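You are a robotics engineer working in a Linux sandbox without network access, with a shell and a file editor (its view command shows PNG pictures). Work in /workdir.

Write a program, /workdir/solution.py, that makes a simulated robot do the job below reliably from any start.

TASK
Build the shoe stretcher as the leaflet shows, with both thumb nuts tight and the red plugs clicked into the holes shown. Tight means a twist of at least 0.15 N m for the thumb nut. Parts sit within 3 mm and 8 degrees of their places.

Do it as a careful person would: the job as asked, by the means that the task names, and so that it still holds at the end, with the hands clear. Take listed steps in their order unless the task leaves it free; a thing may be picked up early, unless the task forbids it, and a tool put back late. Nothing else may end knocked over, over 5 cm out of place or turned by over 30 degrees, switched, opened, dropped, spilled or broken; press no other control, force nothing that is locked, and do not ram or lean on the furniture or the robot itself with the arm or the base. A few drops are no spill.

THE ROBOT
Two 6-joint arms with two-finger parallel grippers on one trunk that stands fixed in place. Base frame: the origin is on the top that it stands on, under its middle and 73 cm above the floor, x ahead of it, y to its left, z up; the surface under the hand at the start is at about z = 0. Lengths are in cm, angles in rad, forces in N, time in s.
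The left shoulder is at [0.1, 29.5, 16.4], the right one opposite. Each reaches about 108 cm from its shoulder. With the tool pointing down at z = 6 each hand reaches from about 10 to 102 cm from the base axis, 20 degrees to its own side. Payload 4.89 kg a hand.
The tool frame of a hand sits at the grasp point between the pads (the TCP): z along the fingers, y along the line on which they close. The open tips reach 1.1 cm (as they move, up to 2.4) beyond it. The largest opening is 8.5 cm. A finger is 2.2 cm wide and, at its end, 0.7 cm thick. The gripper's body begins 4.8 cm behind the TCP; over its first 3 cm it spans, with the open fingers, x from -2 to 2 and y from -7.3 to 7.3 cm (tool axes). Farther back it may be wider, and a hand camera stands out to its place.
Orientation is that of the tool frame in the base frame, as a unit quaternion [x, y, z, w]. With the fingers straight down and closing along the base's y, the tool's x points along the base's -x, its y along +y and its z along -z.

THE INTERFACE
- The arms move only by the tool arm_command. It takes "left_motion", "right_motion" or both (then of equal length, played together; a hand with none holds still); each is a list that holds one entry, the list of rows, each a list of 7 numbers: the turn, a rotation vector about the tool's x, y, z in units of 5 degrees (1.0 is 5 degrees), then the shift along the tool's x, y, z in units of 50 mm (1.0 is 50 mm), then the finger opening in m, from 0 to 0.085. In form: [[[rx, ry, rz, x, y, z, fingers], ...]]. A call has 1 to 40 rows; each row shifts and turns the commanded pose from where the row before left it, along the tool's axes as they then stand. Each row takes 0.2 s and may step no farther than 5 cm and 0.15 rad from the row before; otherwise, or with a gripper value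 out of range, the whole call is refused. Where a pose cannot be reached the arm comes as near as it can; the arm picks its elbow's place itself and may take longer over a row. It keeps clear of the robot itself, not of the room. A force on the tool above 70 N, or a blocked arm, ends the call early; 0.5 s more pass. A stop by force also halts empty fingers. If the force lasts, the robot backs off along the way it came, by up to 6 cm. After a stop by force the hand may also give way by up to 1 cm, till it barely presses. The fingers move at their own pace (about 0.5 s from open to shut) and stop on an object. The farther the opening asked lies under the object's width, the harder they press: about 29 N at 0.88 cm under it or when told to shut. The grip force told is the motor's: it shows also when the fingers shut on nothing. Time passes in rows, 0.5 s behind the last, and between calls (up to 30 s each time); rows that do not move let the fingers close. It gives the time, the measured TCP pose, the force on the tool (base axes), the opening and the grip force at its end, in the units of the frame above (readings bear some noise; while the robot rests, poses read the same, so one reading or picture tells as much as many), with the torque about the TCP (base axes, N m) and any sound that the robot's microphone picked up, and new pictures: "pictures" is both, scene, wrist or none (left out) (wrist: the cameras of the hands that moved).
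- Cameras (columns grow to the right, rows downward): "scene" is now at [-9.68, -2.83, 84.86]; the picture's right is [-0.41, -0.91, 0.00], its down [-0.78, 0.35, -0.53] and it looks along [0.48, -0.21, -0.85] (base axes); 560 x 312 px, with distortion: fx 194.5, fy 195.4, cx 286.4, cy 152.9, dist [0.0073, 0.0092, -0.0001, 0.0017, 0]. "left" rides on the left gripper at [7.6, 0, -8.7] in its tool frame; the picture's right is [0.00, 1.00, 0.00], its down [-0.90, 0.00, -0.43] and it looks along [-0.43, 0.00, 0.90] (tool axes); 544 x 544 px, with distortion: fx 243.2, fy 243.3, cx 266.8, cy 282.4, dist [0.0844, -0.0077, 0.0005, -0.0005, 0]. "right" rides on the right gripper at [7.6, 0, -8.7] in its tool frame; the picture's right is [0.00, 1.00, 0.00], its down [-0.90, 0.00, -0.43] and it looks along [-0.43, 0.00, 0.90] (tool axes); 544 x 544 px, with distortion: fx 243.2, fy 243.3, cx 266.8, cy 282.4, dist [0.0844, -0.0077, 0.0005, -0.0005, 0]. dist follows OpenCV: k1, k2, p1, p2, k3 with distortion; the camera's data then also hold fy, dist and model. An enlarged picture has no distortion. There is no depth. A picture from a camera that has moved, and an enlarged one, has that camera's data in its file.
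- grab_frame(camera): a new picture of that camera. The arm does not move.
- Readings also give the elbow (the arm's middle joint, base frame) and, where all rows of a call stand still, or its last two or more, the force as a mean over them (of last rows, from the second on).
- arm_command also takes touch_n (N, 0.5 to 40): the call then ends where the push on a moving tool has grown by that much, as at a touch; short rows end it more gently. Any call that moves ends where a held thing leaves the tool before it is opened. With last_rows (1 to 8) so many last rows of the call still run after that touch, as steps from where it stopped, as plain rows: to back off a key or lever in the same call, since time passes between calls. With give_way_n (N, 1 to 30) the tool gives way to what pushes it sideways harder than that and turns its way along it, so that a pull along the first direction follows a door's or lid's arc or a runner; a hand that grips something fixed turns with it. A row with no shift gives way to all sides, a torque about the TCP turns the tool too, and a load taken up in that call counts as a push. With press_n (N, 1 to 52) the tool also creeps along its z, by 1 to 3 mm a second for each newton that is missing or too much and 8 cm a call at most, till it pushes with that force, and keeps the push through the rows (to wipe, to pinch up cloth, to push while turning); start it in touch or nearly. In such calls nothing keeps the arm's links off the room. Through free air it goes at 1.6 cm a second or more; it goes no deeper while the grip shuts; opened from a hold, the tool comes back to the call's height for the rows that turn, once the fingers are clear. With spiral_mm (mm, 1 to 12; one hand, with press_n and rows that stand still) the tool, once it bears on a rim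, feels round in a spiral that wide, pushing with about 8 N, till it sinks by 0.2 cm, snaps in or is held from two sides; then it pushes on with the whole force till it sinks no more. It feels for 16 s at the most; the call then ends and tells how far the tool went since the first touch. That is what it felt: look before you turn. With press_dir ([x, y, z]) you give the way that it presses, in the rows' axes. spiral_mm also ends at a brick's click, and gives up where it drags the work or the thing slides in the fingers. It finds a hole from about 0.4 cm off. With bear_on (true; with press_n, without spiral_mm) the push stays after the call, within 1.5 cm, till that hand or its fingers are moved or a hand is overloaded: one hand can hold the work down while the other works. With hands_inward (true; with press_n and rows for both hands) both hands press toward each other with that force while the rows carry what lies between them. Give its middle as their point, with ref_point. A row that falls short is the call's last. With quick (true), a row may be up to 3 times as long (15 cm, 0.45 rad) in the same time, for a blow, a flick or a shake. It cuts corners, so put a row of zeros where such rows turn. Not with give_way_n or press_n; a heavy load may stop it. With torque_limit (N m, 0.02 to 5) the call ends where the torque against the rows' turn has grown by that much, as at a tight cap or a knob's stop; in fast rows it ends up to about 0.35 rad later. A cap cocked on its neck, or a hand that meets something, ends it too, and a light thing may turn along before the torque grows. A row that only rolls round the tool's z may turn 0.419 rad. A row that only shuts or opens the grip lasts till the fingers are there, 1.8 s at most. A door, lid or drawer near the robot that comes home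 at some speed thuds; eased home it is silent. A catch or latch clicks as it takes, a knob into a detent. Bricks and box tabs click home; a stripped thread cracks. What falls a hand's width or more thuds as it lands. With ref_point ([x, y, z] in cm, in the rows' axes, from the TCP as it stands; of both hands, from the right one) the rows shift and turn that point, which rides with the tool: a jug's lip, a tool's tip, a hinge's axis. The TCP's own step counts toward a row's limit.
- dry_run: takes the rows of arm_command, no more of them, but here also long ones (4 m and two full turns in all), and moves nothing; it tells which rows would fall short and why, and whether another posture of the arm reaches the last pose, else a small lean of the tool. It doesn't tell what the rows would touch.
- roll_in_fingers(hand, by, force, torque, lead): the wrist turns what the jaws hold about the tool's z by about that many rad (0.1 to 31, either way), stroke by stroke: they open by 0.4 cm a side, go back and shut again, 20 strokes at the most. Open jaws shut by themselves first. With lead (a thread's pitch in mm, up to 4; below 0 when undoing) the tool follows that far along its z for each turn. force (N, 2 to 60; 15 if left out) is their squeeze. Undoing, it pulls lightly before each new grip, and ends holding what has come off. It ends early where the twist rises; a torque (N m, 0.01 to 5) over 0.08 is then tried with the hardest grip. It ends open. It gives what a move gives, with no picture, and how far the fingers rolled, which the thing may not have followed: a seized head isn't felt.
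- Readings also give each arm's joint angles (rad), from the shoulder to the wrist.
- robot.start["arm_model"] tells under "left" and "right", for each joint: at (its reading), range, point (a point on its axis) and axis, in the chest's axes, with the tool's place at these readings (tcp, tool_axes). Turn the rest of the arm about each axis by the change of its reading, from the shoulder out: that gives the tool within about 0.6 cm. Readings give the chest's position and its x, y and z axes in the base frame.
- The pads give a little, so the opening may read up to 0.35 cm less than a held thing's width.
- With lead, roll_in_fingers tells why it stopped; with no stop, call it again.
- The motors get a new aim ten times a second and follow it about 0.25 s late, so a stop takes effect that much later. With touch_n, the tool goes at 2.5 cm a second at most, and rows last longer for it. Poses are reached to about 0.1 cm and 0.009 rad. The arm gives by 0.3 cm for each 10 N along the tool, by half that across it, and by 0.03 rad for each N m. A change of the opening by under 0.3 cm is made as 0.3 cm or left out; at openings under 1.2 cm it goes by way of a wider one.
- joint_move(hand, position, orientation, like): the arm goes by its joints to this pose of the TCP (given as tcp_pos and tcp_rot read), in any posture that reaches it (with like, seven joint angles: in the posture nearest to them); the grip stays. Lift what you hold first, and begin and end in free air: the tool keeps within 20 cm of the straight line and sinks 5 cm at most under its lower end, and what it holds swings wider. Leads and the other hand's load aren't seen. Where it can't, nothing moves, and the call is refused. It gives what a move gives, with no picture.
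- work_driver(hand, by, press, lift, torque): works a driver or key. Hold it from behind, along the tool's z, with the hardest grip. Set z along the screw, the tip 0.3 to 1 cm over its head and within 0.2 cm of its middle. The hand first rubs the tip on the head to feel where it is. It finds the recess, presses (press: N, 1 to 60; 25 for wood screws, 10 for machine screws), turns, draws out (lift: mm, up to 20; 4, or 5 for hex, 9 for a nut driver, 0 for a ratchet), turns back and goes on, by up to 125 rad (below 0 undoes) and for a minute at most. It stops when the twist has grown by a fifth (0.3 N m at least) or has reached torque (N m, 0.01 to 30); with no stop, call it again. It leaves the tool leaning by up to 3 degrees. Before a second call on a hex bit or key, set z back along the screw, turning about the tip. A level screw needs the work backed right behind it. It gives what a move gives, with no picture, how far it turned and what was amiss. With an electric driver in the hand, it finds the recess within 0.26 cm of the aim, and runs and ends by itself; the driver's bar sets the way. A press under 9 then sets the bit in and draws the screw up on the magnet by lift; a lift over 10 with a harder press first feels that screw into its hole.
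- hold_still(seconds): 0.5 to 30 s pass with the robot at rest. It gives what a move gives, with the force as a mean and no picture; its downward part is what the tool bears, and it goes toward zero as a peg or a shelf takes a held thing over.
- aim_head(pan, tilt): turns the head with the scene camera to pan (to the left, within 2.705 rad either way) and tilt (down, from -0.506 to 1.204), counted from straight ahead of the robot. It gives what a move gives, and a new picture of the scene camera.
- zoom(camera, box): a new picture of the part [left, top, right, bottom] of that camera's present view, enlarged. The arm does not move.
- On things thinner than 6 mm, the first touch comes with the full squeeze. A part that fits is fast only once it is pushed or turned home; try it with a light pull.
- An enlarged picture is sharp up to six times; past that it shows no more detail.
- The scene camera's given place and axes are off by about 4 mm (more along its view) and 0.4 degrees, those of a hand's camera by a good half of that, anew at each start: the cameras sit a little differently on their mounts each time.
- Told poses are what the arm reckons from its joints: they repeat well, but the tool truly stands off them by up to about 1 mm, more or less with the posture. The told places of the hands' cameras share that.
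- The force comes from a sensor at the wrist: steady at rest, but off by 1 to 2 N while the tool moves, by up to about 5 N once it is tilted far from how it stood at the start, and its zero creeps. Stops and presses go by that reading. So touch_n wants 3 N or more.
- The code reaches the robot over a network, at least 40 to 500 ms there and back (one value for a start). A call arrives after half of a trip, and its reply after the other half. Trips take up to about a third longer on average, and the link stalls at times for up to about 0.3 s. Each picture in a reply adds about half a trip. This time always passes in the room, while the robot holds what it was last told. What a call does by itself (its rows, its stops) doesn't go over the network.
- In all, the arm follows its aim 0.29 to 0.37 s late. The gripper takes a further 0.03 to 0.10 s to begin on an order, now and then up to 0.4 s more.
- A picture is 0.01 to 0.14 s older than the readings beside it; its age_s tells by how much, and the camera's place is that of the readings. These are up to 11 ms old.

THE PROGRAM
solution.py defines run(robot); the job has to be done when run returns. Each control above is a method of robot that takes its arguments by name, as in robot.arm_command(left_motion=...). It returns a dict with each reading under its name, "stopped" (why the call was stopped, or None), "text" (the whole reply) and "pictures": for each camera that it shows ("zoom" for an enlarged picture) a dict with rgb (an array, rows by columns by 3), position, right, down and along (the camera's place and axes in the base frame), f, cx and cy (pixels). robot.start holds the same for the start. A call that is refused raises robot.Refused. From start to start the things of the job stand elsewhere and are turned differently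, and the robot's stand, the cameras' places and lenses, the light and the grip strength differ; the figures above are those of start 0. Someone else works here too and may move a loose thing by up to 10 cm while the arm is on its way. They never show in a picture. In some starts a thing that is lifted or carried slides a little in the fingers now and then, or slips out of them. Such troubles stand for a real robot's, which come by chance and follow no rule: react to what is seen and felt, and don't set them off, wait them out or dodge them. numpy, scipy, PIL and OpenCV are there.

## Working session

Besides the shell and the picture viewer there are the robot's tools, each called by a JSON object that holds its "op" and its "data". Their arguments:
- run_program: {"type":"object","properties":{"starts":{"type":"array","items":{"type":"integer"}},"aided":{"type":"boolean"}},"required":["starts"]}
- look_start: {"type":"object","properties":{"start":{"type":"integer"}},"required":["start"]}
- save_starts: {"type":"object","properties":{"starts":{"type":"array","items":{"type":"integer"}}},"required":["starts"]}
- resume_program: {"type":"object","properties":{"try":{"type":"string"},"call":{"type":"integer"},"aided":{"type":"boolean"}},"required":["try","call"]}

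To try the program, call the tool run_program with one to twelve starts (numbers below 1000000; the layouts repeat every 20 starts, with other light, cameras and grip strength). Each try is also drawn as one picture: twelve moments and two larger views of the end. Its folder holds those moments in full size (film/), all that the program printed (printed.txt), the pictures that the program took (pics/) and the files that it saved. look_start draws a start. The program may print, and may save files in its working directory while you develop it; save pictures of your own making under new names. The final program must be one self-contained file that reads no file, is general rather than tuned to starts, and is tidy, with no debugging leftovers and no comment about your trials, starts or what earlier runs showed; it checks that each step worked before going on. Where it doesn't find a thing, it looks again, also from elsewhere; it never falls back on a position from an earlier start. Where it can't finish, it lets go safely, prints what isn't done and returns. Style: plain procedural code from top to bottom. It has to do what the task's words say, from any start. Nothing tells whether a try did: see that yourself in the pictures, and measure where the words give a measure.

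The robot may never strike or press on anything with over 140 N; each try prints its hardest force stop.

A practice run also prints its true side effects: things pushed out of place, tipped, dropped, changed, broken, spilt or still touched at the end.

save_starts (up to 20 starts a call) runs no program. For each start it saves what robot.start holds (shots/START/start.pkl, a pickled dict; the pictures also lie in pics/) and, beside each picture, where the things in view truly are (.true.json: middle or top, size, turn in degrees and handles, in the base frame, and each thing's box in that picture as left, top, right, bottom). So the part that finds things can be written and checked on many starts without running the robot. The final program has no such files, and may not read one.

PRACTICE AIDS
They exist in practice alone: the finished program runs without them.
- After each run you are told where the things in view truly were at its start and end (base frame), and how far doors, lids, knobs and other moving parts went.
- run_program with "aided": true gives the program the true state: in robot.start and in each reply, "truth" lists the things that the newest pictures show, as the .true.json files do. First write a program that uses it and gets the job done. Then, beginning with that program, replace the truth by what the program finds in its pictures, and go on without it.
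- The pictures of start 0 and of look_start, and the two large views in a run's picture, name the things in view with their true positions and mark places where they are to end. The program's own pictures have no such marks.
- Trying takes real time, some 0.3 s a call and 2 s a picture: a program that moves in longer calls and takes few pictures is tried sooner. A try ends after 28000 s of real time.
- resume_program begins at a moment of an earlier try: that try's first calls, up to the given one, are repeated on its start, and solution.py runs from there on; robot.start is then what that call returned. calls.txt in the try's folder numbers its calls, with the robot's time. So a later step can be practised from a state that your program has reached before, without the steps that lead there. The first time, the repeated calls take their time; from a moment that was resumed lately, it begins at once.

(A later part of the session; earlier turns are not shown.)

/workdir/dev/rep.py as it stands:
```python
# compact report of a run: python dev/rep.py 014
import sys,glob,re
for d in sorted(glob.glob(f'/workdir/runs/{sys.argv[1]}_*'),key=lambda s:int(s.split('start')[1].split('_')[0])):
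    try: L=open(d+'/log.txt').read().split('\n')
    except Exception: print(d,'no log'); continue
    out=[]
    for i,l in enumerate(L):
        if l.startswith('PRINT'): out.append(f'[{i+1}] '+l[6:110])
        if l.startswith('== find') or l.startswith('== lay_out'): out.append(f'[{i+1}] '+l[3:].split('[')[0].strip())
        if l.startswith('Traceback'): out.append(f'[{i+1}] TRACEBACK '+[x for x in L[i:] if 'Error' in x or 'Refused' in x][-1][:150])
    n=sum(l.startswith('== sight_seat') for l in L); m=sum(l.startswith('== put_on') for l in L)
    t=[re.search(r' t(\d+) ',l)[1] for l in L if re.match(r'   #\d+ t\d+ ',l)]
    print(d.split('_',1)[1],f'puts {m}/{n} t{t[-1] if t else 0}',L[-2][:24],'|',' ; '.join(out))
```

```bash
cd /workdir && python dev/rep.py 016 | cut -c1-1500; for s in 308 309 310; do echo == $s; grep -n -B4 -A2 "passed its limit" runs/016_start$s/log.txt | cut -c1-240; done
```

```text
start300 puts 3/3 t794 END [1442s] 483 calls 18 | [260] FORCED DROP plate ; [262] fit_plate: the plate is not in the fingers ; [265] find plate ; [293] lay_out plate ; [360] fit_plate: the fingers met something at the plate ; [364] find plate ; [392] lay_out plate ; [456] find plate ; [481] fit_plate: the plate is not in the fingers ; [485] find plate ; [514] fit_plate: the plate is not in the fingers ; [518] find plate ; [547] fit_plate: the plate is not in the fingers ; [550] GAVE UP fit_plate ; [551] Stopped, as end. Not fitted: plate, nut 1, nut 2, heel, plug 1, plug 2, plug 3.
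start301 puts 12/13 t1194 END [2089s] 805 calls 25 | [156] fit_half: the left half is not in the fingers ; [159] find left half ; [188] lay_out left half ; [271] find left half ; [301] FORCED DROP left half ; [303] fit_half: the left half is not in the fingers ; [306] find left half ; [334] lay_out left half ; [409] find left half ; [599] fit_nut: the nut 2 is not in the fingers ; [603] find nut 2 ; [639] FORCED DROP nut 2 ; [641] fit_nut: the nut 2 is not in the fingers ; [644] find nut 2 ; [761] FORCED MISS plug 1 ; [818] FORCED DROP plug 2 ; [821] fit_plug: the plug 2 is not in the fingers ; [824] find plug 2 ; [906] FORCED MISS plug 3 ; [924] The stretcher is built.
start302 puts 11/11 t1075 END [2046s] 681 calls 19 | [152] fit_half: the left half has moved ; [156] find left half ; [293] FORCED MISS plate ; [331] FORCED DROP nut 1 ; [334] fit_nut: the nut 1 is not in the fingers ; [337] find nut 1 ; [416] FORCED MISS nut 2 ; [457] FORCED MISS heel ; [570] FORCED DROP plug 3 ; [572] fit_plug: the plug 3 is not in the fingers ; [575] find plug 3 ; [601] lay_out plug 3 ; [686] find plug 3 ; [719] lay_out plug 3 ; [810] find plug 3 ; [899] The stretcher is built.
start303 puts 15/15 t2526 END [4222s] 1492 calls 5 | [129] FORCED DROP spindle ; [131] lay_spindle: the spindle is not in the fingers ; [135] find spindle ; [242] FORCED DROP right half ; [244] fit_half: the right half is not in the fingers ; [247] find right half ; [276] lay_out right half ; [372] find right half ; [396] lay_out right half ; [459] find right half ; [577] FORCED DROP nut 1 ; [579] fit_nut: the nut 1 is not in the fingers ; [583] find nut 1 ; [612] lay_out nut 1 ; [683] find nut 1 ; [708] lay_out nut 1 ; [750] find nut 1 ; [812] fit_nut: the nut 2 is not in the fingers ; [815] find nut 2 ; [889]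 FORCED DROP heel ; [891] fit_heel: the heel is not in the fingers ; [894] find heel ; [921] lay_out heel ; [968] fit_heel: the fingers met something at the heel ; [972] find heel ; [1000] lay_out heel ; [1047] fit_heel: the fingers met something at the heel ; [1051] find heel ; [1079] lay_out heel ; [1126] fit_heel: the fingers met something at the heel ; [1130] find heel ; [1156] lay_out heel ; [1203] fit_heel: the fingers met something at the heel ; [1206] GAVE UP fit_heel ; [1227] FORCED DROP plug 1 ; [1229] fit_plug: the plug 1 is not in the fingers ; [1232] find plug 1 ; [1273] lay_out plug 1 ; [1309] find plug 1 ; [1367] fit_plug: the plug 1 sits badly in the fingers ; [1379] find plug 1 ; [1407] lay_out plug 1 ; [1464] find plug 1 ; [1585] FORCED DROP plug 2 ; [1587] fit_plug: the plug 2 is not in the fingers ; [1590] find plug 2 ; [1664] fit_plug: the plug 3 is
start304 puts 12/12 t2102 END [4429s] 1212 calls 4 | [229] FORCED MISS plate ; [264] FORCED DROP nut 1 ; [266] fit_nut: the nut 1 is not in the fingers ; [270] find nut 1 ; [297] lay_out nut 1 ; [347] fit_nut: the fingers met something at the nut 1 ; [351] find nut 1 ; [377] lay_out nut 1 ; [421] fit_nut: the right hand has no hold on the nut 1 ; [424] find nut 1 ; [450] lay_out nut 1 ; [502] fit_nut: the fingers met something at the nut 1 ; [506] find nut 1 ; [532] lay_out nut 1 ; [584] fit_nut: the nut 1 is not in the fingers ; [587] GAVE UP fit_nut nut 1 1 ; [643] FORCED DROP heel ; [645] fit_heel: the heel is not in the fingers ; [648] find heel ; [677] lay_out heel ; [724] find heel ; [746] lay_out heel ; [782] find heel ; [853] FORCED DROP plug 1 ; [855] fit_plug: the plug 1 is not in the fingers ; [859] find plug 1 ; [885] lay_out plug 1 ; [955] find plug 1 ; [1048] FORCED DROP plug 2 ; [1050] fit_plug: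 the plug 2 is not in the fingers ; [1053] find plug 2 ; [1080] lay_out plug 2 ; [1119] fit_plug: the fingers met something at the plug 2 ; [1123] find plug 2 ; [1149] lay_out plug 2 ; [1188] fit_plug: the fingers met something at the plug 2 ; [1192] find plug 2 ; [1218] lay_out plug 2 ; [1251] fit_plug: the right hand has no hold on the plug 2 ; [1254] find plug 2 ; [1280] lay_out plug 2 ; [1313] fit_plug: the right hand has no hold on the plug 2 ; [1315] GAVE UP fit_plug plug 2 -1 1 ; [1335] FORCED DROP plug 3 ; [1337] fit_plug: the plug 3 is not in the fingers ; [1340
start305 puts 10/11 t1222 END [2227s] 749 calls 23 | [280] FORCED MISS plate ; [357] FORCED MISS nut 2 ; [393] FORCED DROP heel ; [395] fit_heel: the heel is not in the fingers ; [398] find heel ; [425] lay_out heel ; [492] find heel ; [516] lay_out heel ; [596] find heel ; [711] FORCED MISS plug 2 ; [773] fit_plug: the plug 3 does not sit in its place ; [776] find plug 3 ; [799] fit_plug: the plug 3 does not sit in its place ; [802] find plug 3 ; [825] fit_plug: the plug 3 does not sit in its place ; [828] find plug 3 ; [851] fit_plug: the plug 3 does not sit in its place ; [854] find plug 3 ; [877] fit_plug: the plug 3 does not sit in its place ; [879] GAVE UP fit_plug plug 3 1 2 ; [880] The stretcher is built.
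start306 puts 11/11 t1005 END [1880s] 609 calls 15 | [130] FORCED DROP spindle ; [132] lay_spindle: the spindle is not in the fingers ; [136] find spindle ; [198] FORCED DROP left half ; [200] fit_half: the left half is not in the fingers ; [203] find left half ; [336] FORCED MISS plate ; [410] FORCED MISS nut 2 ; [492] FORCED MISS plug 1 ; [528] FORCED DROP plug 2 ; [530] fit_plug: the plug 2 is not in the fingers ; [533] find plug 2 ; [559] lay_out plug 2 ; [624] find plug 2 ; [717] FORCED MISS plug 3 ; [734] The stretcher is built.
start307 puts 12/12 t4564 END [7436s] 2416 calls 7 | [156] fit_half: the left half is not in the fingers ; [160] find left half ; [321] FORCED DROP nut 1 ; [323] fit_nut: the nut 1 is not in the fingers ; [326] find nut 1 ; [432] fit_heel: the heel is not in the fingers ; [435] find heel ; [464] lay_out heel ; [534] fit_heel: the right arm falls short ; [544] find heel ; [633] find spindle ; [726] lay_out heel ; [774] fit_heel: the heel is not in the fingers ; [777] find heel ; [805] lay_out heel ; [851] fit_heel: the heel is not in the fingers ; [854] find heel ; [883] lay_out heel ; [933] find heel ; [957] lay_out heel ; [1007] find heel ; [1030] lay_out heel ; [1080] find heel ; [1103] lay_out heel ; [1153] fit_heel: the heel does not come to lie well ; [1155] GAVE UP fit_heel ; [1177] FORCED DROP plug 1 ; [1179] fit_plug: the plug 1 is not in the fingers ; [1182] find plug 1 ; [1212] lay_out plug 1 ; [1271] find plug 1 ; [1344] fit_plug: the plug 1 does not sit in its place ; [1347] find plug 1 ; [1376] lay_out plug 1 ; [1413] find plug 1 ; [1433] fit_plug: the right hand met something on its way down ; [1437] find plug 1 ; [1461] fit_plug: the right hand met something on its way down ; [1465] find plug 1 ; [1489] fit_plug: the right hand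 met something on its way down ; [1492] GAVE UP fit_plug plug 1 1 0 ; [1511] fit_plug: the plug 2 is not in the fingers ; [1515] find plug 2 ; [1559] FORCED DROP plug 2 ; [1561] fit_plug: the plug 2 is not in the fingers ; [1564] find plu
start308 puts 11/16 t1008 END [1934s] 627 calls 11 | [378] fit_half: the right half does not go on ; [397] find right half ; [430] fit_half: the right half has moved ; [435] find right half ; [478] fit_half: the right half is not in the fingers ; [483] find right half ; [610] FORCED MISS plate ; [661] FORCED DROP nut 1 ; [664] fit_nut: the nut 1 is not in the fingers ; [667] find nut 1 ; [834] FORCED MISS heel ; [1014] FORCED MISS plug 3 ; [1050] The stretcher is built.
start309 puts 11/11 t1217 END [2337s] 666 calls 17 | [130] FORCED DROP spindle ; [132] lay_spindle: the spindle is not in the fingers ; [137] find spindle ; [310] FORCED DROP plate ; [313] fit_plate: the plate is not in the fingers ; [316] find plate ; [357] lay_out plate ; [407] fit_plate: the plate is not in the fingers ; [412] find plate ; [500] fit_nut: the nut 1 has moved ; [505] find nut 1 ; [617] FORCED MISS nut 2 ; [666] FORCED DROP heel ; [669] fit_heel: the heel is not in the fingers ; [672] find heel ; [711] lay_out heel ; [787] find heel ; [1044] The stretcher is built.
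start310 puts 10/10 t1469 END [3150s] 832 calls 28 | [318] FORCED MISS plate ; [421] FORCED MISS nut 2 ; [442] find spindle ; [537] FORCED DROP heel ; [540] fit_heel: the heel is not in the fingers ; [543] find heel ; [580] lay_out heel ; [655] find heel ; [685] lay_out heel ; [741] find heel ; [850] FORCED MISS plug 1 ; [909] FORCED DROP plug 2 ; [912] fit_plug: the plug 2 is not in the fingers ; [915] find plug 2 ; [950] lay_out plug 2 ; [1001] fit_plug: the right hand has no hold on the plug 2 ; [1004] find plug 2 ; [1039] lay_out plug 2 ; [1092] fit_plug: the right hand has no hold on the plug 2 ; [1095] find plug 2 ; [1130] lay_out plug 2 ; [1181] fit_plug: the right hand has no hold on the plug 2 ; [1184] find plug 2 ; [1219] lay_out plug 2 ; [1270] fit_plug: the right hand has no hold on the plug 2 ; [1272] GAVE UP fit_plug plug 2 -1 1 ; [1311] FORCED MISS plug 3 ; [1337] The stretcher is built.
start311 puts 12/12 t1265 END [2887s] 693 calls 18 | [224] FORCED DROP plate ; [226] fit_plate: the plate is not in the fingers ; [229] find plate ; [316] FORCED MISS nut 1 ; [331] find spindle ; [390] FORCED MISS nut 2 ; [405] find spindle ; [443] FORCED DROP heel ; [445] fit_heel: the heel is not in the fingers ; [448] find heel ; [477] lay_out heel ; [515] find heel ; [583] FORCED DROP plug 1 ; [585] fit_plug: the plug 1 is not in the fingers ; [588] find plug 1 ; [614] lay_out plug 1 ; [654] find plug 1 ; [744] FORCED MISS plug 2 ; [799] The stretcher is built.
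== 308
149-  jdg031 v[37, 38] left half q 0.71 [29.07 31.7   1.05] yaw -85.8 lean [0.2 0.2] | moved [-0.01  0.    0.05] [-0.2  0.2 -0. ] | true-fit [-0.05 -0.14 -0.03] yaw -86.0 tilt 0
150-  jdg032 v[38] left half q 0.77 [29.11 31.71  1.05] yaw -85.8 lean [0.2 0.1] | moved [-0.    0.04  0.  ] [ 0.1 -0.   0. ] | true-fit [-0.08 -0.15 -0.04] yaw -86.0 tilt 0
151-   #109 t175 L 3  [29.79 26.81  8.05] y-86.0 F[0.09, -0.16, -0.13] T[0.03, 0.01, -0.01] w5.72 g0.1 
152-   #110 t178 L 10 {'touch_n': 6} [29.74 26.79  4.54] y-86.0 F[0.42, -0.13, -0.05] T[-0.02, 0.06, 0.01] w5.72 g0.0 
153:   #111 t179 L 1  [29.73 26.8   4.62] y-85.9 F[-0.97, -0.01, 3.36] T[0.01, 0.0, 0.01] w3.87 g35.8 stopped in row 1 (left hand): the force on the tool passed its limit at 70 N (the readings are from after the stop)
154-      > stops so far: 1, the hardest at 70 N
155-   #112 t181 L 6  [29.7  26.79  6.14] y-85.9 F[0.06, -0.24, -1.76] T[0.05, 0.0, -0.01] w3.87 g35.6 
--
621-   #387 t660 L 15 {'touch_n': 4} [30.31 -2.9   8.93] y2.9 F[0.9, -0.2, 1.1] T[0.05, 0.16, 0.0] w2.79 g35.2 stopped in row 5 (left hand): TOUCH
622-      > stops so far: 1, the hardest at 70 N
623-   #388 t662 L 12 {'touch_n': 4} [30.3  -2.9   8.93] y2.8 F[0.5, 0.0, 1.3] T[0.04, 0.17, 0.0] w2.79 g35.8 stopped in row 3 (left hand): TOUCH
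624-      > stops so far: 1, the hardest at 70 N
625:   #389 t666 L 5 {'press_n': 8, 'press_dir': [0.0, 0.01, 1.0], 'spiral_mm': 4} [30.51 -2.88  7.93] y2.7 F[0.24, 0.27, 6.48] T[-0.06, 0.21, -0.06] w2.79 g36.0 stopped in row 5 (left hand): the force on the tool passed its limit at 70 N (
626-      > the left tool went since the first touch: [0.23, 0.03, -0.99] | stops so far: 2, the hardest at 70 N
627-   #390 t667 L 1  [30.52 -2.88  7.94] y2.7 F[0.41, -0.24, 0.24] T[0.08, 0.08, 0.0] w3.61 g0.2 
== 309
229-  jdg048 v[53] right half q 0.75 [ 23.32 -15.91   1.07] yaw -176.6 lean [-0.3 -0.1] | moved [-0.   -0.04  0.  ] [-0.3  0.   0.1] | true-fit [-0.2  -0.01 -0.06] yaw -177.0 tilt 0
230-   #176 t350 R 3  [ 18.41 -15.84   7.98] y3.4 F[-0.09, -1.0, 0.5] T[0.18, -0.03, -0.01] w5.72 g0.1 
231-   #177 t353 R 9 {'touch_n': 6} [ 18.45 -15.82   4.59] y3.4 F[-0.41, -0.66, 0.33] T[0.11, -0.03, 0.0] w5.72 g0.1 
232-   #178 t354 R 1  [ 18.43 -15.84   4.64] y3.4 F[-1.29, -1.09, 2.98] T[0.1, -0.15, -0.02] w3.87 g37.3 
233:   #179 t355 R 6  [ 18.41 -15.86   4.64] y3.4 F[-0.2, -0.5, 0.5] T[0.09, -0.01, -0.02] w3.87 g37.4 stopped in row 1 (right hand): the force on the tool passed its limit at 70 N (the readings are from after the stop)
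234-      > stops so far: 1, the hardest at 70 N
235-   #180 t358 R 8  [ 18.39 -15.87  12.32] y3.4 F[-0.52, -0.76, -0.89] T[0.13, -0.02, -0.03] w3.87 g37.2 
== 310
149-  jdg031 v[37, 38] left half q 0.73 [29.11 41.66  1.07] yaw -86.0 lean [0.3 0.2] | moved [-0.01 -0.    0.07] [-0.2  0.3 -0. ] | true-fit [-0.07 -0.09 -0.04] yaw -86.0 tilt 0
150-  jdg032 v[38] left half q 0.75 [29.13 41.65  1.05] yaw -86.0 lean [ 0.2 -0. ] | moved [ 0.02  0.02 -0.03] [ 0.2 -0.1 -0. ] | true-fit [-0.07 -0.08 -0.03] yaw -86.0 tilt 0
151-   #109 t177 L 3  [29.8  36.74  7.99] y-86.2 F[0.31, -0.39, 0.43] T[0.02, 0.04, -0.01] w5.72 g0.1 
152-   #110 t180 L 9 {'touch_n': 6} [29.83 36.8   4.52] y-86.2 F[0.35, 0.27, 0.33] T[-0.01, 0.04, 0.04] w5.72 g0.1 
153:   #111 t181 L 1  [29.78 36.81  4.57] y-85.7 F[-0.94, -0.26, 4.24] T[-0.08, -0.08, 0.06] w3.88 g37.9 stopped in row 1 (left hand): the force on the tool passed its limit at 70 N (the readings are from after the stop)
154-      > stops so far: 1, the hardest at 70 N
155-   #112 t182 L 6  [29.8  36.8   6.06] y-85.7 F[0.32, 0.34, -1.07] T[-0.1, 0.04, 0.0] w3.88 g37.9 
```

```bash
cd /workdir && grep -ho "hardest at [0-9]* N" runs/*/log.txt | sort | uniq -c; sed -n 205,300p runs/016_start308/log.txt | grep -v "stops so far" | cut -c1-210
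```

```text
   1439 hardest at 70 N
      1 hardest at 86 N
== inspect right right half [363s]
   #136 t229 L 20  [37.92 51.96 27.82] y0.0 F[0.09, -0.2, -0.14] T[0.13, 0.04, -0.01] w6.07 g0.1 
   #138 t232 R 12  [ 31.89 -26.06  15.36] y5.2 F[0.32, 0.28, -0.38] T[0.04, 0.03, 0.0] w1.96 g0.1 
  jdg040 v[44] right half q 0.70 [ 26.17 -21.37   0.99] yaw -105.1 lean [-0.2 -0. ] | moved [ 0.02  0.02 -0.01] [ 0.1 -0.2  0. ] | true-fit [ 0.06 -0.03 -0.01] yaw -105.0 tilt 0
   choose_hold fitting_holds right right half at [ 26.17 -21.36   1.  ] yaw -105.1 lean [0. 0.] 1 goals (1s) -> tool [ 24.55 -26.     4.52] yaw 74.9 lean [0. 0.] FLIP w 3.9 open 5.7 goal tool [28.08 -7.6   4.9 
   #142 t238 R 19  [ 24.61 -26.    12.26] y-105.0 F[0.2, 0.39, -0.5] T[-0.07, 0.0, -0.01] w5.76 g0.1 
   #143 t240 R 11 {'touch_n': 8} [ 24.55 -25.99   8.13] y-105.0 F[0.25, -0.36, -0.44] T[0.07, -0.04, 0.01] w5.76 g0.0 
  jdg041 v[44, 45] right half q 0.76 [ 26.19 -21.35   1.16] yaw -105.2 lean [ 0.3 -0.3] | moved [-0.01  0.02  0.16] [ 0.2  0.4 -0. ] | true-fit [ 0.05 -0.03 -0.12] yaw -105.0 tilt 0
  jdg042 v[45] right half q 0.79 [ 26.18 -21.37   1.11] yaw -105.2 lean [ 0.2 -0.1] | moved [ 0.03  0.   -0.04] [-0.2 -0.2 -0. ] | true-fit [ 0.05 -0.01 -0.09] yaw -105.0 tilt 0
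   #145 t242 R 3  [ 24.55 -25.99   7.99] y-105.4 F[0.62, -0.32, -0.72] T[0.06, 0.15, 0.0] w5.76 g0.3 
   #146 t245 R 9 {'touch_n': 6} [ 24.58 -25.97   4.49] y-105.4 F[0.31, -0.33, -0.33] T[0.08, 0.04, 0.0] w5.76 g0.1 
   #147 t246 R 1  [ 24.58 -25.98   4.51] y-105.4 F[-0.16, -0.21, 1.09] T[0.01, 0.2, -0.16] w3.87 g35.7 
   #148 t248 R 6  [ 24.55 -26.     5.95] y-105.4 F[0.33, -0.08, -2.0] T[0.0, 0.1, -0.02] w3.87 g35.4 
   #149 t250 R 7  [ 24.48 -26.12  12.29] y-105.4 F[-0.26, -0.13, -1.29] T[-0.03, -0.04, 0.0] w3.87 g35.5 
  fit043 v[46] right half q 0.83 [ 26.03 -21.46   8.89] yaw -105.0 lean [ 0.2 -0.2] | moved [-0.02 -0.08  0.08] [0.  0.1 0.1] | true-fit [ 0.1  -0.01 -0.07] yaw -105.0 tilt 0
   <- take [28.39 -2.7   1.38] yaw -89.5 lean [-0. -0.]
== put_on right spindle [398s]
== sight_seat right spindle [398s]
   #153 t253 R 11  [22.9  -8.59 12.29] y-89.8 F[0.15, -0.06, -1.47] T[0.1, -0.07, 0.0] w3.87 g35.9 
  fit044 v[47] spindle q 0.73 [30.43 -2.77  1.01] yaw -88.8 lean [-0.2 -0.5] | moved [ 0.11 -0.06  0.01] [ 0.5 -0.2  0.2] | true-fit [0.09 0.06 0.06] yaw -89.0 tilt 0
  fit045 v[47] spindle q 0.74 [30.43 -2.78  1.01] yaw -88.7 lean [-0.1 -0.1] | moved [0.02 0.02 0.01] [ 0.1 -0.1  0.1] | true-fit [0.08 0.07 0.05] yaw -89.0 tilt 0
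   <- sight_seat [28.32 -2.82  1.38] yaw -89.2 lean [-0. -0.]
   #155 t255 R 7  [28.15 -7.77 11.9 ] y-89.8 F[0.34, -0.07, -1.49] T[0.04, 0.01, -0.01] w3.87 g36.0 
  fit046 v[48] right half q 0.83 [28.32 -2.87  8.47] yaw -89.4 lean [0.2 0.1] | moved [-0.02 -0.06 -0.02] [-0.1  0.1  0.1] | true-fit [ 0.07 -0.02 -0.05] yaw -89.0 tilt 0
   #157 t257 R 3  [28.1  -7.69 10.62] y-89.4 F[0.31, 0.27, -1.28] T[-0.02, -0.05, -0.01] w3.87 g36.4 
  fit047 v[49] right half q 0.84 [28.27 -2.79  7.22] yaw -89.0 lean [ 0.1 -0.2] | moved [-0.    0.01  0.04] [-0.2  0.  -0. ] | true-fit [ 0.08 -0.1  -0.11] yaw -89.0 tilt 0
   #159 t259 R 7  [28.12 -7.73 10.62] y-89.4 F[0.81, -0.15, -1.05] T[0.0, 0.17, 0.0] w3.87 g35.4 
   #160 t265 R 40 {'touch_n': 4} [28.15 -7.7   6.87] y-89.5 F[0.7, 0.3, 0.2] T[0.01, 0.09, 0.01] w3.87 g35.5 stopped in row 28 (right hand): TOUCH
   #161 t266 R 18 {'touch_n': 4} [28.14 -7.73  6.87] y-89.4 F[0.8, 0.1, 0.3] T[-0.02, 0.14, 0.01] w3.87 g35.5 stopped in row 3 (right hand): TOUCH
   #162 t270 R 13  [28.15 -7.82 10.96] y-89.5 F[0.41, 0.04, -1.33] T[0.03, 0.1, -0.03] w3.87 g35.5 
== sight_seat right spindle [454s]
   #165 t272 R 7  [22.9  -8.86 12.28] y-89.5 F[0.33, 0.0, -1.56] T[0.05, 0.07, 0.0] w3.87 g35.9 
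  fit048 v[50] spindle q 0.72 [30.43 -2.82  1.01] yaw -88.4 lean [-0.2 -0.5] | moved [0.06 0.03 0.01] [ 0.5 -0.2  0.4] | true-fit [0.11 0.01 0.06] yaw -89.0 tilt 0
  fit049 v[50] spindle q 0.74 [30.43 -2.82  1.01] yaw -88.3 lean [-0.1 -0.1] | moved [0.01 0.02 0.01] [ 0.1 -0.1  0.1] | true-fit [0.11 0.01 0.05] yaw -89.0 tilt 0
   <- sight_seat [28.32 -2.87  1.38] yaw -88.9 lean [0. 0.]
   #167 t274 R 7  [28.12 -7.75 11.86] y-89.5 F[0.11, 0.26, -1.66] T[-0.03, -0.02, -0.03] w3.87 g35.7 
  fit050 v[51] right half q 0.82 [28.27 -2.86  8.46] yaw -88.8 lean [0.2 0.1] | moved [-0.   -0.01  0.01] [0.2 0.2 0.3] | true-fit [ 0.05 -0.03 -0.04] yaw -89.0 tilt 0
   #169 t276 R 3  [28.11 -7.75 10.63] y-89.5 F[0.7, 0.83, -1.4] T[-0.12, 0.09, 0.01] w3.87 g36.1 
  fit051 v[52] right half q 0.84 [28.24 -2.84  7.23] yaw -88.8 lean [0.2 0. ] | moved [-0.02 -0.02  0.  ] [ 0.  0. -0.] | true-fit [ 0.09 -0.05 -0.12] yaw -89.0 tilt 0
   #171 t278 R 7  [28.22 -7.79 10.6 ] y-89.4 F[0.03, 0.31, -1.09] T[-0.08, 0.0, -0.01] w3.87 g35.7 
   #172 t284 R 40 {'touch_n': 4} [28.2  -7.78  6.87] y-89.4 F[0.7, 0.3, -0.3] T[-0.03, 0.1, -0.02] w3.87 g35.6 stopped in row 27 (right hand): TOUCH
   #173 t285 R 18 {'touch_n': 4} [28.2  -7.77  6.87] y-89.4 F[0.5, 0.0, 0.4] T[0.01, 0.07, -0.02] w3.87 g35.6 stopped in row 3 (right hand): TOUCH
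   #174 t289 R 13  [28.21 -7.81 10.96] y-89.4 F[0.43, -0.03, -1.65] T[0.04, 0.06, 0.0] w3.87 g35.8 
== sight_seat right spindle [511s]
   #177 t291 R 7  [22.88 -8.89 12.27] y-89.8 F[0.58, 0.11, -1.38] T[0.0, 0.13, -0.01] w3.87 g35.6 
  fit052 v[53] spindle q 0.71 [30.43 -2.83  1.01] yaw -88.1 lean [-0.2 -0.5] | moved [0.02 0.02 0.01] [ 0.5 -0.2  0.3] | true-fit [0.14 0.02 0.06] yaw -89.0 tilt 0
  fit053 v[53] spindle q 0.74 [30.43 -2.83  1.01] yaw -88.1 lean [-0.1 -0.2] | moved [0.02 0.02 0.01] [ 0.2 -0.1  0. ] | true-fit [0.13 0.03 0.05] yaw -89.0 tilt 0
   <- sight_seat [28.32 -2.9   1.38] yaw -88.6 lean [-0. -0.]
   #179 t293 R 7  [28.19 -7.72 11.86] y-89.2 F[0.22, -0.17, -1.52] T[0.02, 0.03, 0.0] w3.87 g36.4 
  fit054 v[54] right half q 0.83 [28.28 -2.8   8.49] yaw -88.4 lean [0.4 0. ] | moved [-0.01 -0.02  0.04] [0.  0.4 0.1] | true-fit [ 0.11 -0.08 -0.05] yaw -88.0 tilt 0
   #181 t295 R 3  [28.17 -7.82 10.58] y-89.2 F[0.29, 0.09, -1.97] T[-0.02, 0.03, 0.02] w3.87 g36.0 
  fit055 v[55] right half q 0.84 [28.27 -2.95  7.19] yaw -88.4 lean [-0.1  0.1] | moved [0.03 0.02 0.01] [ 0.  -0.1 -0. ] | true-fit [ 0.11 -0.05 -0.1 ] yaw -88.0 tilt 0
   #183 t297 R 7  [28.28 -7.79 10.59] y-89.0 F[0.23, -0.12, -1.09] T[-0.04, 0.03, -0.02] w3.87 g35.3 
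   #184 t299 R 7  [28.38 -7.76 10.57] y-89.4 F[0.49, -0.22, -1.38] T[0.05, 0.11, -0.01] w3.87 g35.9 
   #185 t304 R 40 {'touch_n': 4} [28.4  -7.84  8.22] y-89.4 F[0.6, -1.0, 1.4] T[0.05, 0.09, -0.03] w3.87 g35.9 stopped in row 19 (right hand): TOUCH
   #186 t305 R 27 {'touch_n': 4} [28.39 -7.86  8.21] y-89.4 F[0.1, -0.4, 1.2] T[-0.1, 0.03, -0.02] w3.87 g36.3 stopped in row 3 (right hand): TOUCH
   #187 t307 R 9  [28.36 -7.88 10.85] y-89.4 F[0.24, -0.23, -1.38] T[0.01, 0.07, 0.0] w3.87 g35.7 
== sight_seat right spindle [564s]
   #190 t309 R 7  [22.85 -8.94 12.29] y-89.5 F[0.17, 0.04, -1.51] T[-0.03, 0.06, 0.0] w3.87 g35.7 
  fit056 v[56] spindle q 0.69 [30.46 -2.85  1.01] yaw -88.1 lean [-0.3 -0.5] | moved [0.04 0.05 0.01] [ 0.5 -0.3 -0. ] | true-fit [0.11 0.04 0.06] yaw -89.0 tilt 0
  fit057 v[56] spindle q 0.70 [30.45 -2.86  1.01] yaw -88.1 lean [-0.1 -0.2] | moved [0.02 0.02 0.01] [ 0.2 -0.1  0.1] | true-fit [0.1  0.06 0.05] yaw -89.0 tilt 0
   <- sight_seat [28.35 -2.93  1.38] yaw -88.6 lean [-0. -0.]
   #192 t312 R 7  [28.24 -7.76 11.82] y-89.4 F[-0.3, 0.08, -1.9] T[-0.05, -0.13, 0.02] w3.87 g35.6 
```

```bash
cd /workdir && sed -n 376,500p runs/016_start308/log.txt | grep -v "stops so far" | cut -c1-210
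```

```text
   #232 t378 R 9  [28.2  -7.31 10.3 ] y-90.0 F[0.46, 0.09, -1.78] T[-0.05, 0.07, -0.05] w3.87 g35.9 
PRINT fit_half: the right half does not go on
== clear_hands [756s]
== put_aside right [756s]
   #233 t380 R 4  [28.21 -7.3  12.37] y-90.0 F[-0.02, 0.25, -2.1] T[-0.1, 0.04, -0.02] w3.87 g35.8 
== set_down right [759s]
   #235 t383 R 13  [ 27.48 -27.42  12.27] y-90.0 F[0.09, 0.28, -2.12] T[-0.2, 0.07, -0.03] w3.87 g36.1 
   #236 t392 R 40 {'touch_n': 4} [ 27.47 -27.52   6.24] y-90.0 F[-0.7, 0.5, -1.4] T[-0.07, -0.07, 0.04] w3.87 g36.3 
   #237 t396 R 21 {'touch_n': 4} [ 27.46 -27.46   3.92] y-90.0 F[0.4, 0.4, 0.0] T[-0.13, 0.06, -0.02] w3.87 g35.7 stopped in row 18 (right hand): TOUCH
   #238 t397 R 6 {'touch_n': 4} [ 27.45 -27.5    3.92] y-90.0 F[-0.2, 0.9, -0.7] T[-0.2, 0.02, 0.0] w3.87 g35.5 stopped in row 3 (right hand): TOUCH
   #239 t398 R 1  [ 27.45 -27.49   3.92] y-90.0 F[0.04, 0.46, -0.98] T[-0.12, 0.03, 0.0] w5.13 g0.1 
   #240 t400 R 8  [ 27.45 -27.48  12.32] y-90.0 F[-0.83, 0.23, -0.59] T[-0.12, -0.13, 0.03] w5.13 g0.1 
== fit_half right half -1 [803s]
== find right half [803s]
   #242 t404 R 17  [ 37.42 -23.06  21.92] y0.1 F[-0.62, -0.13, -0.03] T[0.06, -0.07, 0.02] w5.13 g0.0 
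  jdg075 v[66] spindle q 0.62 [30.3  -2.86  1.  ] yaw -87.8 lean [0.1 0.2] | moved [-0.03 -0.16  0.  ] [-0.1  0.1  0.3] | true-fit [ 0.16 -0.03  0.04] yaw -88.0 tilt 0
   #246 t407 R 7  [ 37.28 -35.1   22.04] y0.1 F[-0.63, -0.85, -0.07] T[0.04, -0.13, -0.01] w5.13 g0.1 
  jdg076 v[68] spindle q 0.69 [30.33 -2.81  1.01] yaw -88.1 lean [-0.1 -0. ] | moved [-0.06  0.02  0.01] [ 0.  -0.1 -0.2] | true-fit [ 0.12 -0.09  0.05] yaw -88.0 tilt 0
  search v[65, 67] right half (8s): 0.50 [ 27.52 -23.28   1.07] yaw -89.0 lean [ 0.4 -1.2] ; 0.50 [ 27.52 -23.28   1.07] yaw -89.0 lean [ 0.4 -1.2] ; 0.40 [ 28.12 -32.06   5.8 ] yaw 91.5 lean [-4.2  5. ] FLIP  
  best077 v[65, 67] right half q 0.50 [ 27.52 -23.28   1.07] yaw -89.0 lean [ 0.4 -1.2] | moved [0. 0. 0.] [-0.  0.  0.] | true-fit [ 0.17 -0.1  -0.02] yaw -89.0 tilt 0
   #250 t416 R 7  [ 34.95 -29.11  15.39] y-1.3 F[0.56, 0.16, -0.96] T[0.0, 0.07, -0.01] w5.13 g0.1 
   #253 t418 R 7  [ 25.78 -28.99  13.16] y-1.1 F[-0.46, -0.29, -1.07] T[0.01, -0.02, -0.01] w5.13 g0.1 
   #256 t422 R 13  [ 26.65 -30.36  13.34] y67.3 F[0.18, 0.06, -1.0] T[0.01, 0.02, 0.0] w5.13 g0.1 
  search v[69, 70, 71] right half (36s): 0.70 [ 27.54 -23.28   1.09] yaw -88.7 lean [0.  0.2] ; 0.70 [ 27.54 -23.28   1.09] yaw -88.7 lean [0.  0.2] ; 0.25 [ 27.73 -33.22   3.55] yaw 92.0 lean [-0.2 -7. ] FLIP 
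  best078 v[69, 70, 71] right half q 0.70 [ 27.54 -23.28   1.09] yaw -88.7 lean [0.  0.2] | moved [0. 0. 0.] [ 0. -0.  0.] | true-fit [ 0.08 -0.11 -0.09] yaw -89.0 tilt 0
== inspect right spindle [872s]
   #259 t441 R 14  [36.36  4.93 15.98] y43.5 F[0.12, -0.02, -0.27] T[0.1, -0.03, 0.0] w5.13 g0.0 
  jdg079 v[72] spindle q 0.63 [30.33 -2.96  1.03] yaw -87.8 lean [-0.4  0.7] | moved [ 0.16 -0.    0.03] [-0.7 -0.3  0.2] | true-fit [0.1  0.05 0.05] yaw -88.0 tilt 0
== take right right half [885s]
== inspect right right half [885s]
   #262 t444 R 13  [ 34.78 -29.13  15.3 ] y-1.5 F[0.36, -0.78, -0.97] T[0.03, 0.07, -0.01] w5.13 g0.0 
  jdg080 v[73] right half q 0.70 [ 27.55 -23.3    0.98] yaw -88.7 lean [-0.3 -0.1] | moved [ 0.01  0.01 -0.02] [ 0.1 -0.3  0. ] | true-fit [ 0.07 -0.11 -0.01] yaw -89.0 tilt 0
   choose_hold fitting_holds right right half at [ 27.55 -23.29   1.  ] yaw -88.7 lean [0. 0.] 1 goals (1s) -> tool [ 27.31 -28.19   4.52] yaw 91.3 lean [0. 0.] FLIP w 3.9 open 5.7 goal tool [28.06 -7.93  4.9 ]
   #266 t449 R 16  [ 27.35 -28.24  12.28] y-88.5 F[-0.12, -0.36, -0.47] T[0.06, 0.0, 0.0] w5.72 g0.1 
   #267 t452 R 11 {'touch_n': 8} [ 27.34 -28.23   8.05] y-88.5 F[-0.52, -0.34, -0.48] T[0.05, -0.1, 0.01] w5.72 g0.1 
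  jdg081 v[73, 74] right half q 0.28 [ 27.57 -23.28   1.12] yaw -88.7 lean [ 0.2 -0.4] | moved [-0.01  0.02  0.12] [ 0.4  0.2 -0. ] | true-fit [-4.63  7.89 -0.1 ] yaw -88.0 tilt 0
  jdg082 v[74] right half q 0.00 [ 27.54 -23.17   1.12] yaw -82.3 lean [ 0.2 -0.3] | moved [-0.11 -0.02 -0.  ] [-0.1  0.   6.4] | true-fit [-5.25  7.77 -0.1 ] yaw -88.0 tilt 0
PRINT fit_half: the right half has moved
== clear_hands [899s]
   #269 t454 R 5  [ 27.31 -28.24  12.23] y-89.1 F[-0.36, -0.47, -0.45] T[0.08, -0.04, 0.0] w5.72 g0.1 
== fit_half right half -1 [901s]
== find right half [901s]
   #271 t458 R 16  [ 37.28 -22.94  22.06] y0.1 F[-0.58, 0.15, -0.43] T[-0.04, -0.08, 0.02] w5.72 g0.0 
  jdg083 v[76] spindle q 0.64 [30.33 -2.92  1.01] yaw -87.9 lean [-0.   0.3] | moved [-0.03 -0.04  0.01] [-0.3 -0.  -0.1] | true-fit [0.12 0.02 0.04] yaw -88.0 tilt 0
   #275 t461 R 8  [ 37.39 -35.04  22.02] y0.2 F[-0.35, -0.29, -0.44] T[-0.06, -0.05, 0.03] w5.72 g0.1 
  jdg084 v[78] spindle q 0.70 [30.33 -2.82  1.01] yaw -88.0 lean [-0.1  0.1] | moved [-0.1  -0.01  0.01] [-0.1 -0.1 -0.1] | true-fit [ 0.12 -0.08  0.05] yaw -88.0 tilt 0
  search v[75, 77] right half (18s): 0.51 [ 22.56 -15.4    0.94] yaw -87.3 lean [-1.4 -0.1] ; 0.51 [ 22.56 -15.4    0.94] yaw -87.3 lean [-1.4 -0.1] ; 0.44 [ 22.64 -15.5    1.22] yaw -87.3 lean [-1.6 -0.1]  | t
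  best085 v[75, 77] right half q 0.51 [ 22.56 -15.4    0.94] yaw -87.3 lean [-1.4 -0.1] | moved [0. 0. 0.] [ 0.  0. -0.] | true-fit [ 0.22 -0.04 -0.08] yaw -88.0 tilt 0
   #279 t471 R 9  [ 29.56 -18.32  15.34] y21.3 F[-0.17, 0.5, -0.55] T[0.04, -0.07, -0.01] w5.72 g0.0 
   #282 t473 R 7  [ 21.16 -21.59  13.36] y21.9 F[-0.37, -0.68, -0.1] T[0.12, -0.01, -0.01] w5.72 g0.0 
   #285 t477 R 13  [ 22.41 -22.51  13.26] y90.0 F[-0.32, 0.4, -0.83] T[-0.06, 0.0, -0.02] w5.72 g0.0 
  search v[79, 80, 81] right half (42s): 0.65 [ 22.65 -15.33   1.1 ] yaw -87.6 lean [0.1 0.1] ; 0.65 [ 22.65 -15.33   1.1 ] yaw -87.6 lean [0.1 0.1] ; 0.30 [ 22.82 -25.41   5.23] yaw 90.5 lean [-6.6 -7.5] FLIP 
  best086 v[79, 80, 81] right half q 0.65 [ 22.65 -15.33   1.1 ] yaw -87.6 lean [0.1 0.1] | moved [-0.  0.  0.] [-0. -0. -0.] | true-fit [ 0.17 -0.06 -0.09] yaw -88.0 tilt 0
== inspect right spindle [986s]
   #288 t495 R 12  [36.45  4.77 16.19] y43.3 F[-0.17, 0.28, -0.4] T[-0.02, -0.1, -0.01] w5.72 g0.2 
  jdg087 v[82] spindle q 0.63 [30.33 -3.    1.04] yaw -87.9 lean [-0.4  0.7] | moved [ 0.18 -0.01  0.04] [-0.7 -0.4  0.2] | true-fit [0.1  0.08 0.05] yaw -88.0 tilt 0
== take right right half [1000s]
== inspect right right half [1000s]
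   #291 t499 R 11  [ 29.64 -18.12  15.18] y21.4 F[0.31, -0.53, -0.71] T[-0.04, 0.09, 0.0] w5.72 g0.1 
  jdg088 v[83] right half q 0.70 [ 22.64 -15.36   0.98] yaw -87.7 lean [-0.3 -0.1] | moved [ 0.02 -0.01 -0.02] [ 0.1 -0.3 -0. ] | true-fit [ 0.18 -0.04 -0.01] yaw -88.0 tilt 0
   choose_hold fitting_holds right right half at [ 22.64 -15.35   1.  ] yaw -87.7 lean [-0. -0.] 1 goals (1s) -> tool [ 22.49 -20.26   4.52] yaw 92.3 lean [-0. -0.] FLIP w 3.9 open 5.7 goal tool [28.06 -7.96  4
   #295 t504 R 19  [ 22.49 -20.29  12.36] y-87.7 F[0.17, -0.44, -0.75] T[0.09, 0.0, 0.0] w5.72 g0.0 
   #296 t507 R 11 {'touch_n': 8} [ 22.48 -20.3    8.07] y-87.7 F[-0.13, -0.81, -0.41] T[0.14, 0.02, 0.02] w5.72 g0.1 
  jdg089 v[83, 84] right half q 0.71 [ 22.66 -15.33   1.15] yaw -87.8 lean [0.4 0.1] | moved [-0.02  0.03  0.15] [-0.1  0.4 -0.1] | true-fit [ 0.16 -0.05 -0.11] yaw -88.0 tilt 0
  jdg090 v[84] right half q 0.79 [ 22.68 -15.35   1.1 ] yaw -87.7 lean [0.2 0.1] | moved [ 0.02  0.02 -0.04] [ 0.  -0.2  0.1] | true-fit [ 0.13 -0.03 -0.09] yaw -88.0 tilt 0
   #298 t508 R 3  [ 22.48 -20.21   7.98] y-87.7 F[-0.47, -0.32, 0.21] T[0.07, -0.06, 0.01] w5.72 g0.1 
   #299 t511 R 9 {'touch_n': 6} [ 22.5  -20.19   4.59] y-87.7 F[0.26, -0.07, -0.12] T[0.02, 0.06, 0.0] w5.72 g0.0 
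   #300 t512 R 1  [ 22.48 -20.2    4.66] y-87.7 F[-0.1, -0.07, 1.16] T[-0.07, -0.07, -0.03] w3.87 g35.5 
   #301 t514 R 6  [ 22.47 -20.2    6.14] y-87.7 F[-0.38, -0.39, -0.07] T[0.02, 0.06, 0.01] w3.52 g26.4 
   #302 t515 R 7  [ 22.45 -20.2    8.5 ] y-87.7 F[0.1, 0.0, -0.6] T[0.0, 0.0, -0.03] w2.49 g0.1 stopped in row 3 (right hand): the held thing left the tool
PRINT fit_half: the right half is not in the fingers
== clear_hands [1025s]
   #303 t516 R 5  [ 22.44 -20.2   12.28] y-87.7 F[-0.37, -0.77, -0.39] T[0.07, -0.01, -0.01] w2.75 g0.0 
== fit_half right half -1 [1026s]
== find right half [1026s]
   #305 t520 R 16  [ 34.05 -15.1   22.  ] y-0.0 F[-1.09, 0.16, -0.1] T[-0.04, -0.18, 0.03] w2.75 g0.0 
  jdg091 v[86] spindle q 0.57 [30.29 -2.9   1.  ] yaw -88.0 lean [0.3 0.7] | moved [-0.07 -0.08  0.  ] [-0.7  0.3 -0.1] | true-fit [0.14 0.02 0.02] yaw -88.0 tilt 0
   #309 t523 R 8  [ 33.98 -27.15  21.91] y0.2 F[-0.41, -0.58, 0.39] T[-0.02, -0.09, 0.04] w2.75 g0.0 
  jdg092 v[88] spindle q 0.61 [30.32 -2.9   1.03] yaw -87.9 lean [-0.4  0.4] | moved [-0.02 -0.    0.03] [-0.4 -0.4  0. ] | true-fit [ 0.12 -0.02  0.06] yaw -88.0 tilt 0
  search v[85, 87] right half (27s): 0.52 [ 22.14 -15.76   1.12] yaw -86.6 lean [ 0.4 -0.8] ; 0.52 [ 22.14 -15.76   1.12] yaw -86.6 lean [ 0.4 -0.8] ; 0.44 [ 22.14 -15.77   1.1 ] yaw -86.6 lean [ 0.3 -0.7]  | t
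  best093 v[85, 87] right half q 0.52 [ 22.14 -15.76   1.12] yaw -86.6 lean [ 0.4 -0.8] | moved [0. 0. 0.] [0. 0. 0.] | true-fit [ 0.2  -0.01 -0.08] yaw -87.0 tilt 0
   #313 t533 R 8  [ 29.24 -18.74  15.46] y20.6 F[-0.18, 0.18, -0.65] T[0.08, -0.05, -0.01] w2.75 g0.0 
   #316 t536 R 7  [ 20.77 -22.08  13.31] y21.1 F[-0.32, -0.45, -0.15] T[0.03, -0.02, -0.01] w2.75 g0.1 
   #319 t539 R 13  [ 22.   -22.95  13.27] y89.6 F[0.25, -0.33, -0.39] T[0.07, 0.08, -0.01] w2.75 g0.1 
  search v[89, 90, 91] right half (46s): 0.66 [ 22.14 -15.68   1.09] yaw -86.5 lean [-0.   0.3] ; 0.66 [ 22.14 -15.68   1.09] yaw -86.5 lean [-0.   0.3] ; 0.54 [ 22.14 -15.68   1.09] yaw -86.5 lean [-0.   0.3] 
  best094 v[89, 90, 91] right half q 0.66 [ 22.14 -15.68   1.09] yaw -86.5 lean [-0.   0.3] | moved [0. 0. 0.] [ 0. -0.  0.] | true-fit [ 0.16 -0.11 -0.09] yaw -87.0 tilt 0
== inspect right spindle [1126s]
```

```bash
cd /workdir && sed -n 752,800p runs/016_start305/log.txt | cut -c1-210
```

```text
  fit160 v[136] plug q 0.95 [ 27.49 -15.24   6.31] yaw 14.8 lean [ 0.1 -0. ] | moved [ 0.01 -0.01  0.02] [-0.  -0.2  0. ] | true-fit [ 0.01  0.04 -0.21] yaw -80.0 tilt 0
   #632 t1067 R 3  [ 27.44 -15.18   7.82] y14.0 F[-0.56, 1.17, 0.93] T[-0.11, -0.11, -0.01] w1.67 g29.5 
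  fit161 v[137] plug q 0.86 [ 27.41 -15.23   5.17] yaw 14.4 lean [ 0.1 -0.1] | moved [-0.02 -0.04 -0.09] [-0.  -0.1  0. ] | true-fit [-0.01  0.03 -0.17] yaw -80.0 tilt 0
   #634 t1069 R 7  [ 27.52 -15.12   7.78] y14.0 F[-1.32, 1.36, 0.61] T[-0.19, -0.22, 0.0] w1.67 g30.1 
   #635 t1072 R 7  [ 27.51 -15.14   7.76] y14.0 F[-1.27, 0.36, 0.68] T[0.02, -0.18, -0.02] w1.67 g30.3 
   #636 t1074 R 11 {'touch_n': 4} [ 27.54 -15.15   6.91] y14.0 F[-1.1, 1.1, 1.4] T[-0.07, -0.15, 0.0] w1.67 g30.3 stopped in row 9 (right hand): TOUCH
   #637 t1076 R 6 {'touch_n': 4} [ 27.55 -15.16   6.9 ] y14.0 F[-0.7, 1.2, 2.6] T[-0.06, -0.1, -0.01] w1.67 g30.2 stopped in row 4 (right hand): TOUCH
   #638 t1078 R 5 {'press_n': 10, 'press_dir': [0.0, -0.0, 1.0]} [ 27.53 -15.18   6.8 ] y14.0 F[-2.57, -1.99, 8.02] T[-0.21, -0.14, -0.01] w1.67 g29.5 
   #639 t1079 R 5 {'press_n': 20, 'press_dir': [-0.0, 0.0, 1.0]} [ 27.53 -15.21   6.64] y14.0 F[-4.33, -5.1, 17.33] T[-0.26, -0.03, 0.01] w1.67 g30.3 
      > heard: snap
   #640 t1081 R 3  [ 27.52 -15.19   6.65] y14.0 F[-1.51, -3.95, 12.52] T[-0.21, -0.14, 0.0] w1.67 g29.7 
   #641 t1083 R 1  [ 27.52 -15.2    6.7 ] y14.0 F[-0.74, 1.17, 1.26] T[-0.09, -0.09, 0.0] w2.55 g0.1 
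   #642 t1085 R 6  [ 27.46 -15.15  11.74] y14.0 F[-1.55, 0.27, 0.92] T[0.0, -0.18, -0.03] w2.55 g0.1 
== check_seat right plug 3 [2021s]
  fit162 v[138] spindle q 0.54 [28.99 -4.55  1.06] yaw -107.2 lean [-1.4 -0. ] | moved [0.14 0.22 0.06] [ 0.4 -1.4 -2.6] | true-fit [-0.32  0.28  0.1 ] yaw -105.0 tilt 0
  jdg163 v[138] plug q 0.76 [ 27.29 -15.24   4.55] yaw -107.2 lean [-0.3  0.5] | moved [-0.1   0.08  0.57] [-0.4 -0.4  0.1] | true-fit [ 0.2   0.04 -0.55] yaw -80.0 tilt 0
== inspect right spindle [2023s]
   #645 t1089 R 10  [35.15  2.85 16.81] y42.6 F[-0.87, 0.97, 1.24] T[0.0, -0.15, -0.02] w2.55 g0.0 
  jdg164 v[139] spindle q 0.54 [28.87 -4.31  1.02] yaw -105.1 lean [-0.2 -0.2] | moved [-0.11 -0.15  0.02] [ 0.3 -0.1  2.2] | true-fit [-0.03  0.06  0.03] yaw -105.0 tilt 0
  fit165 v[140] spindle q 0.72 [28.88 -4.32  1.02] yaw -105.2 lean [-0.5  0. ] | moved [0.01 0.02 0.02] [ 0.1 -0.5 -0.2] | true-fit [-0.07  0.05  0.07] yaw -105.0 tilt 0
  jdg166 v[140] plug q 0.00 [ 27.46 -15.2    3.98] yaw -105.2 lean [-0.  0.] | moved [-0.  0.  0.] [0. 0. 0.] | true-fit [ 0.04 -0.    0.02] yaw -80.0 tilt 0
PRINT fit_plug: the plug 3 does not sit in its place
== clear_hands [2029s]
== fit_plug plug 3 1 2 [2029s]
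== find plug 3 [2029s]
   #649 t1093 R 10  [37.47 -9.19 22.07] y-0.2 F[-1.17, 0.57, 0.43] T[-0.06, -0.17, 0.03] w2.55 g0.1 
  jdg167 v[142] spindle q 0.51 [28.86 -4.13  0.98] yaw -105.4 lean [ 0.8 -0.2] | moved [-0.15 -0.07 -0.02] [-0.   0.9 -0.1] | true-fit [-0.04 -0.07  0.  ] yaw -105.0 tilt 0
   #653 t1097 R 8  [ 37.51 -21.2   21.94] y-0.2 F[-1.34, 0.98, 0.79] T[-0.2, -0.22, 0.08] w2.55 g0.1 
  jdg168 v[144] spindle q 0.50 [28.83 -4.03  0.97] yaw -105.4 lean [0.9 0. ] | moved [-0.14 -0.05 -0.03] [-0.2  0.9 -0. ] | true-fit [-0.03 -0.16  0.01] yaw -105.0 tilt 0
  search v[141, 143] plug 3 (5s): 0.63 [ 27.72 -15.18   4.29] yaw 168.1 lean [ -3.2 -49.1] ; 0.62 [ 27.36 -15.11   4.18] yaw 5.2 lean [4.1 2.9] ; 0.60 [ 27.22 -14.81   4.08] yaw -97.8 lean [51.8 14.5]  | true-f
  best169 v[141, 143] plug q 0.63 [ 27.72 -15.18   4.29] yaw 168.1 lean [ -3.2 -49.1] | moved [ 0. -0.  0.] [ 0. -0. -0.] | true-fit [-0.07 -0.03 -0.23] yaw -80.0 tilt 0
   #657 t1103 R 9  [ 34.04 -11.57  16.78] y28.6 F[-1.05, 1.31, 0.56] T[-0.11, -0.19, -0.03] w2.55 g0.0 
   #660 t1106 R 7  [ 26.08 -15.99  14.52] y28.2 F[-1.13, 0.86, 1.08] T[-0.13, -0.05, -0.01] w2.55 g0.1 
   #663 t1110 R 13  [ 27.73 -16.81  14.62] y96.9 F[-1.14, 1.28, 0.17] T[-0.19, -0.17, 0.0] w2.55 g0.1 
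  search v[145, 146, 147] plug 3 (7s): 0.82 [ 27.5  -15.17   4.23] yaw 4.0 lean [-1.3 -0.2] ; 0.64 [ 27.5  -15.15   4.99] yaw 176.0 lean [-1.7 -0. ] FLIP ; 0.60 [ 27.33 -14.68   4.25] yaw -66.5 lean [64.5 23.4]
  best170 v[145, 146, 147] plug q 0.82 [ 27.5  -15.17   4.23] yaw 4.0 lean [-1.3 -0.2] | moved [0. 0. 0.] [-0. -0.  0.] | true-fit [-0.   -0.04 -0.23] yaw -80.0 tilt 0
== inspect right spindle [2067s]
   #666 t1117 R 11  [34.85  3.3  16.65] y43.1 F[-1.05, 1.44, 0.54] T[-0.1, -0.19, -0.01] w2.55 g0.0 
  jdg171 v[148] spindle q 0.55 [28.95 -4.27  1.02] yaw -105.1 lean [-0.  -0.5] | moved [0.15 0.16 0.02] [0.5 0.1 0.4] | true-fit [-0.09  0.02  0.02] yaw -105.0 tilt 0
== check_seat right plug 3 [2074s]
  fit172 v[149] spindle q 0.68 [28.96 -4.29  1.02] yaw -105.3 lean [-0.5 -0.5] | moved [0.01 0.05 0.02] [ 0.6 -0.3 -0.2] | true-fit [-0.12  0.03  0.06] yaw -105.0 tilt 0
  jdg173 v[149] plug q 0.00 [ 27.5  -15.17   3.98] yaw -105.3 lean [ 0. -0.] | moved [-0.  0.  0.] [-0.  0.  0.] | true-fit [-0.   -0.03  0.02] yaw -80.0 tilt 0
== inspect right spindle [2076s]
   #670 t1120 R 3  [35.03  3.09 16.64] y43.1 F[-1.09, 0.99, 0.33] T[-0.12, -0.17, -0.02] w2.55 g0.0 
  jdg174 v[150] spindle q 0.55 [28.91 -4.3   1.03] yaw -105.1 lean [-0.1 -0.3] | moved [ 0.04 -0.01  0.03] [ 0.3 -0.   0.2] | true-fit [-0.07  0.05  0.03] yaw -105.0 tilt 0
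  fit175 v[151] spindle q 0.70 [28.91 -4.31  1.02] yaw -105.2 lean [-0.5 -0.2] | moved [0.02 0.02 0.02] [ 0.3 -0.4 -0.2] | true-fit [-0.09  0.05  0.06] yaw -105.0 tilt 0
  jdg176 v[151] plug q 0.00 [ 27.48 -15.19   3.98] yaw -105.2 lean [ 0. -0.] | moved [0. 0. 0.] [-0.  0. -0.] | true-fit [ 0.02 -0.01  0.02] yaw -80.0 tilt 0
PRINT fit_plug: the plug 3 does not sit in its place
== clear_hands [2081s]
```

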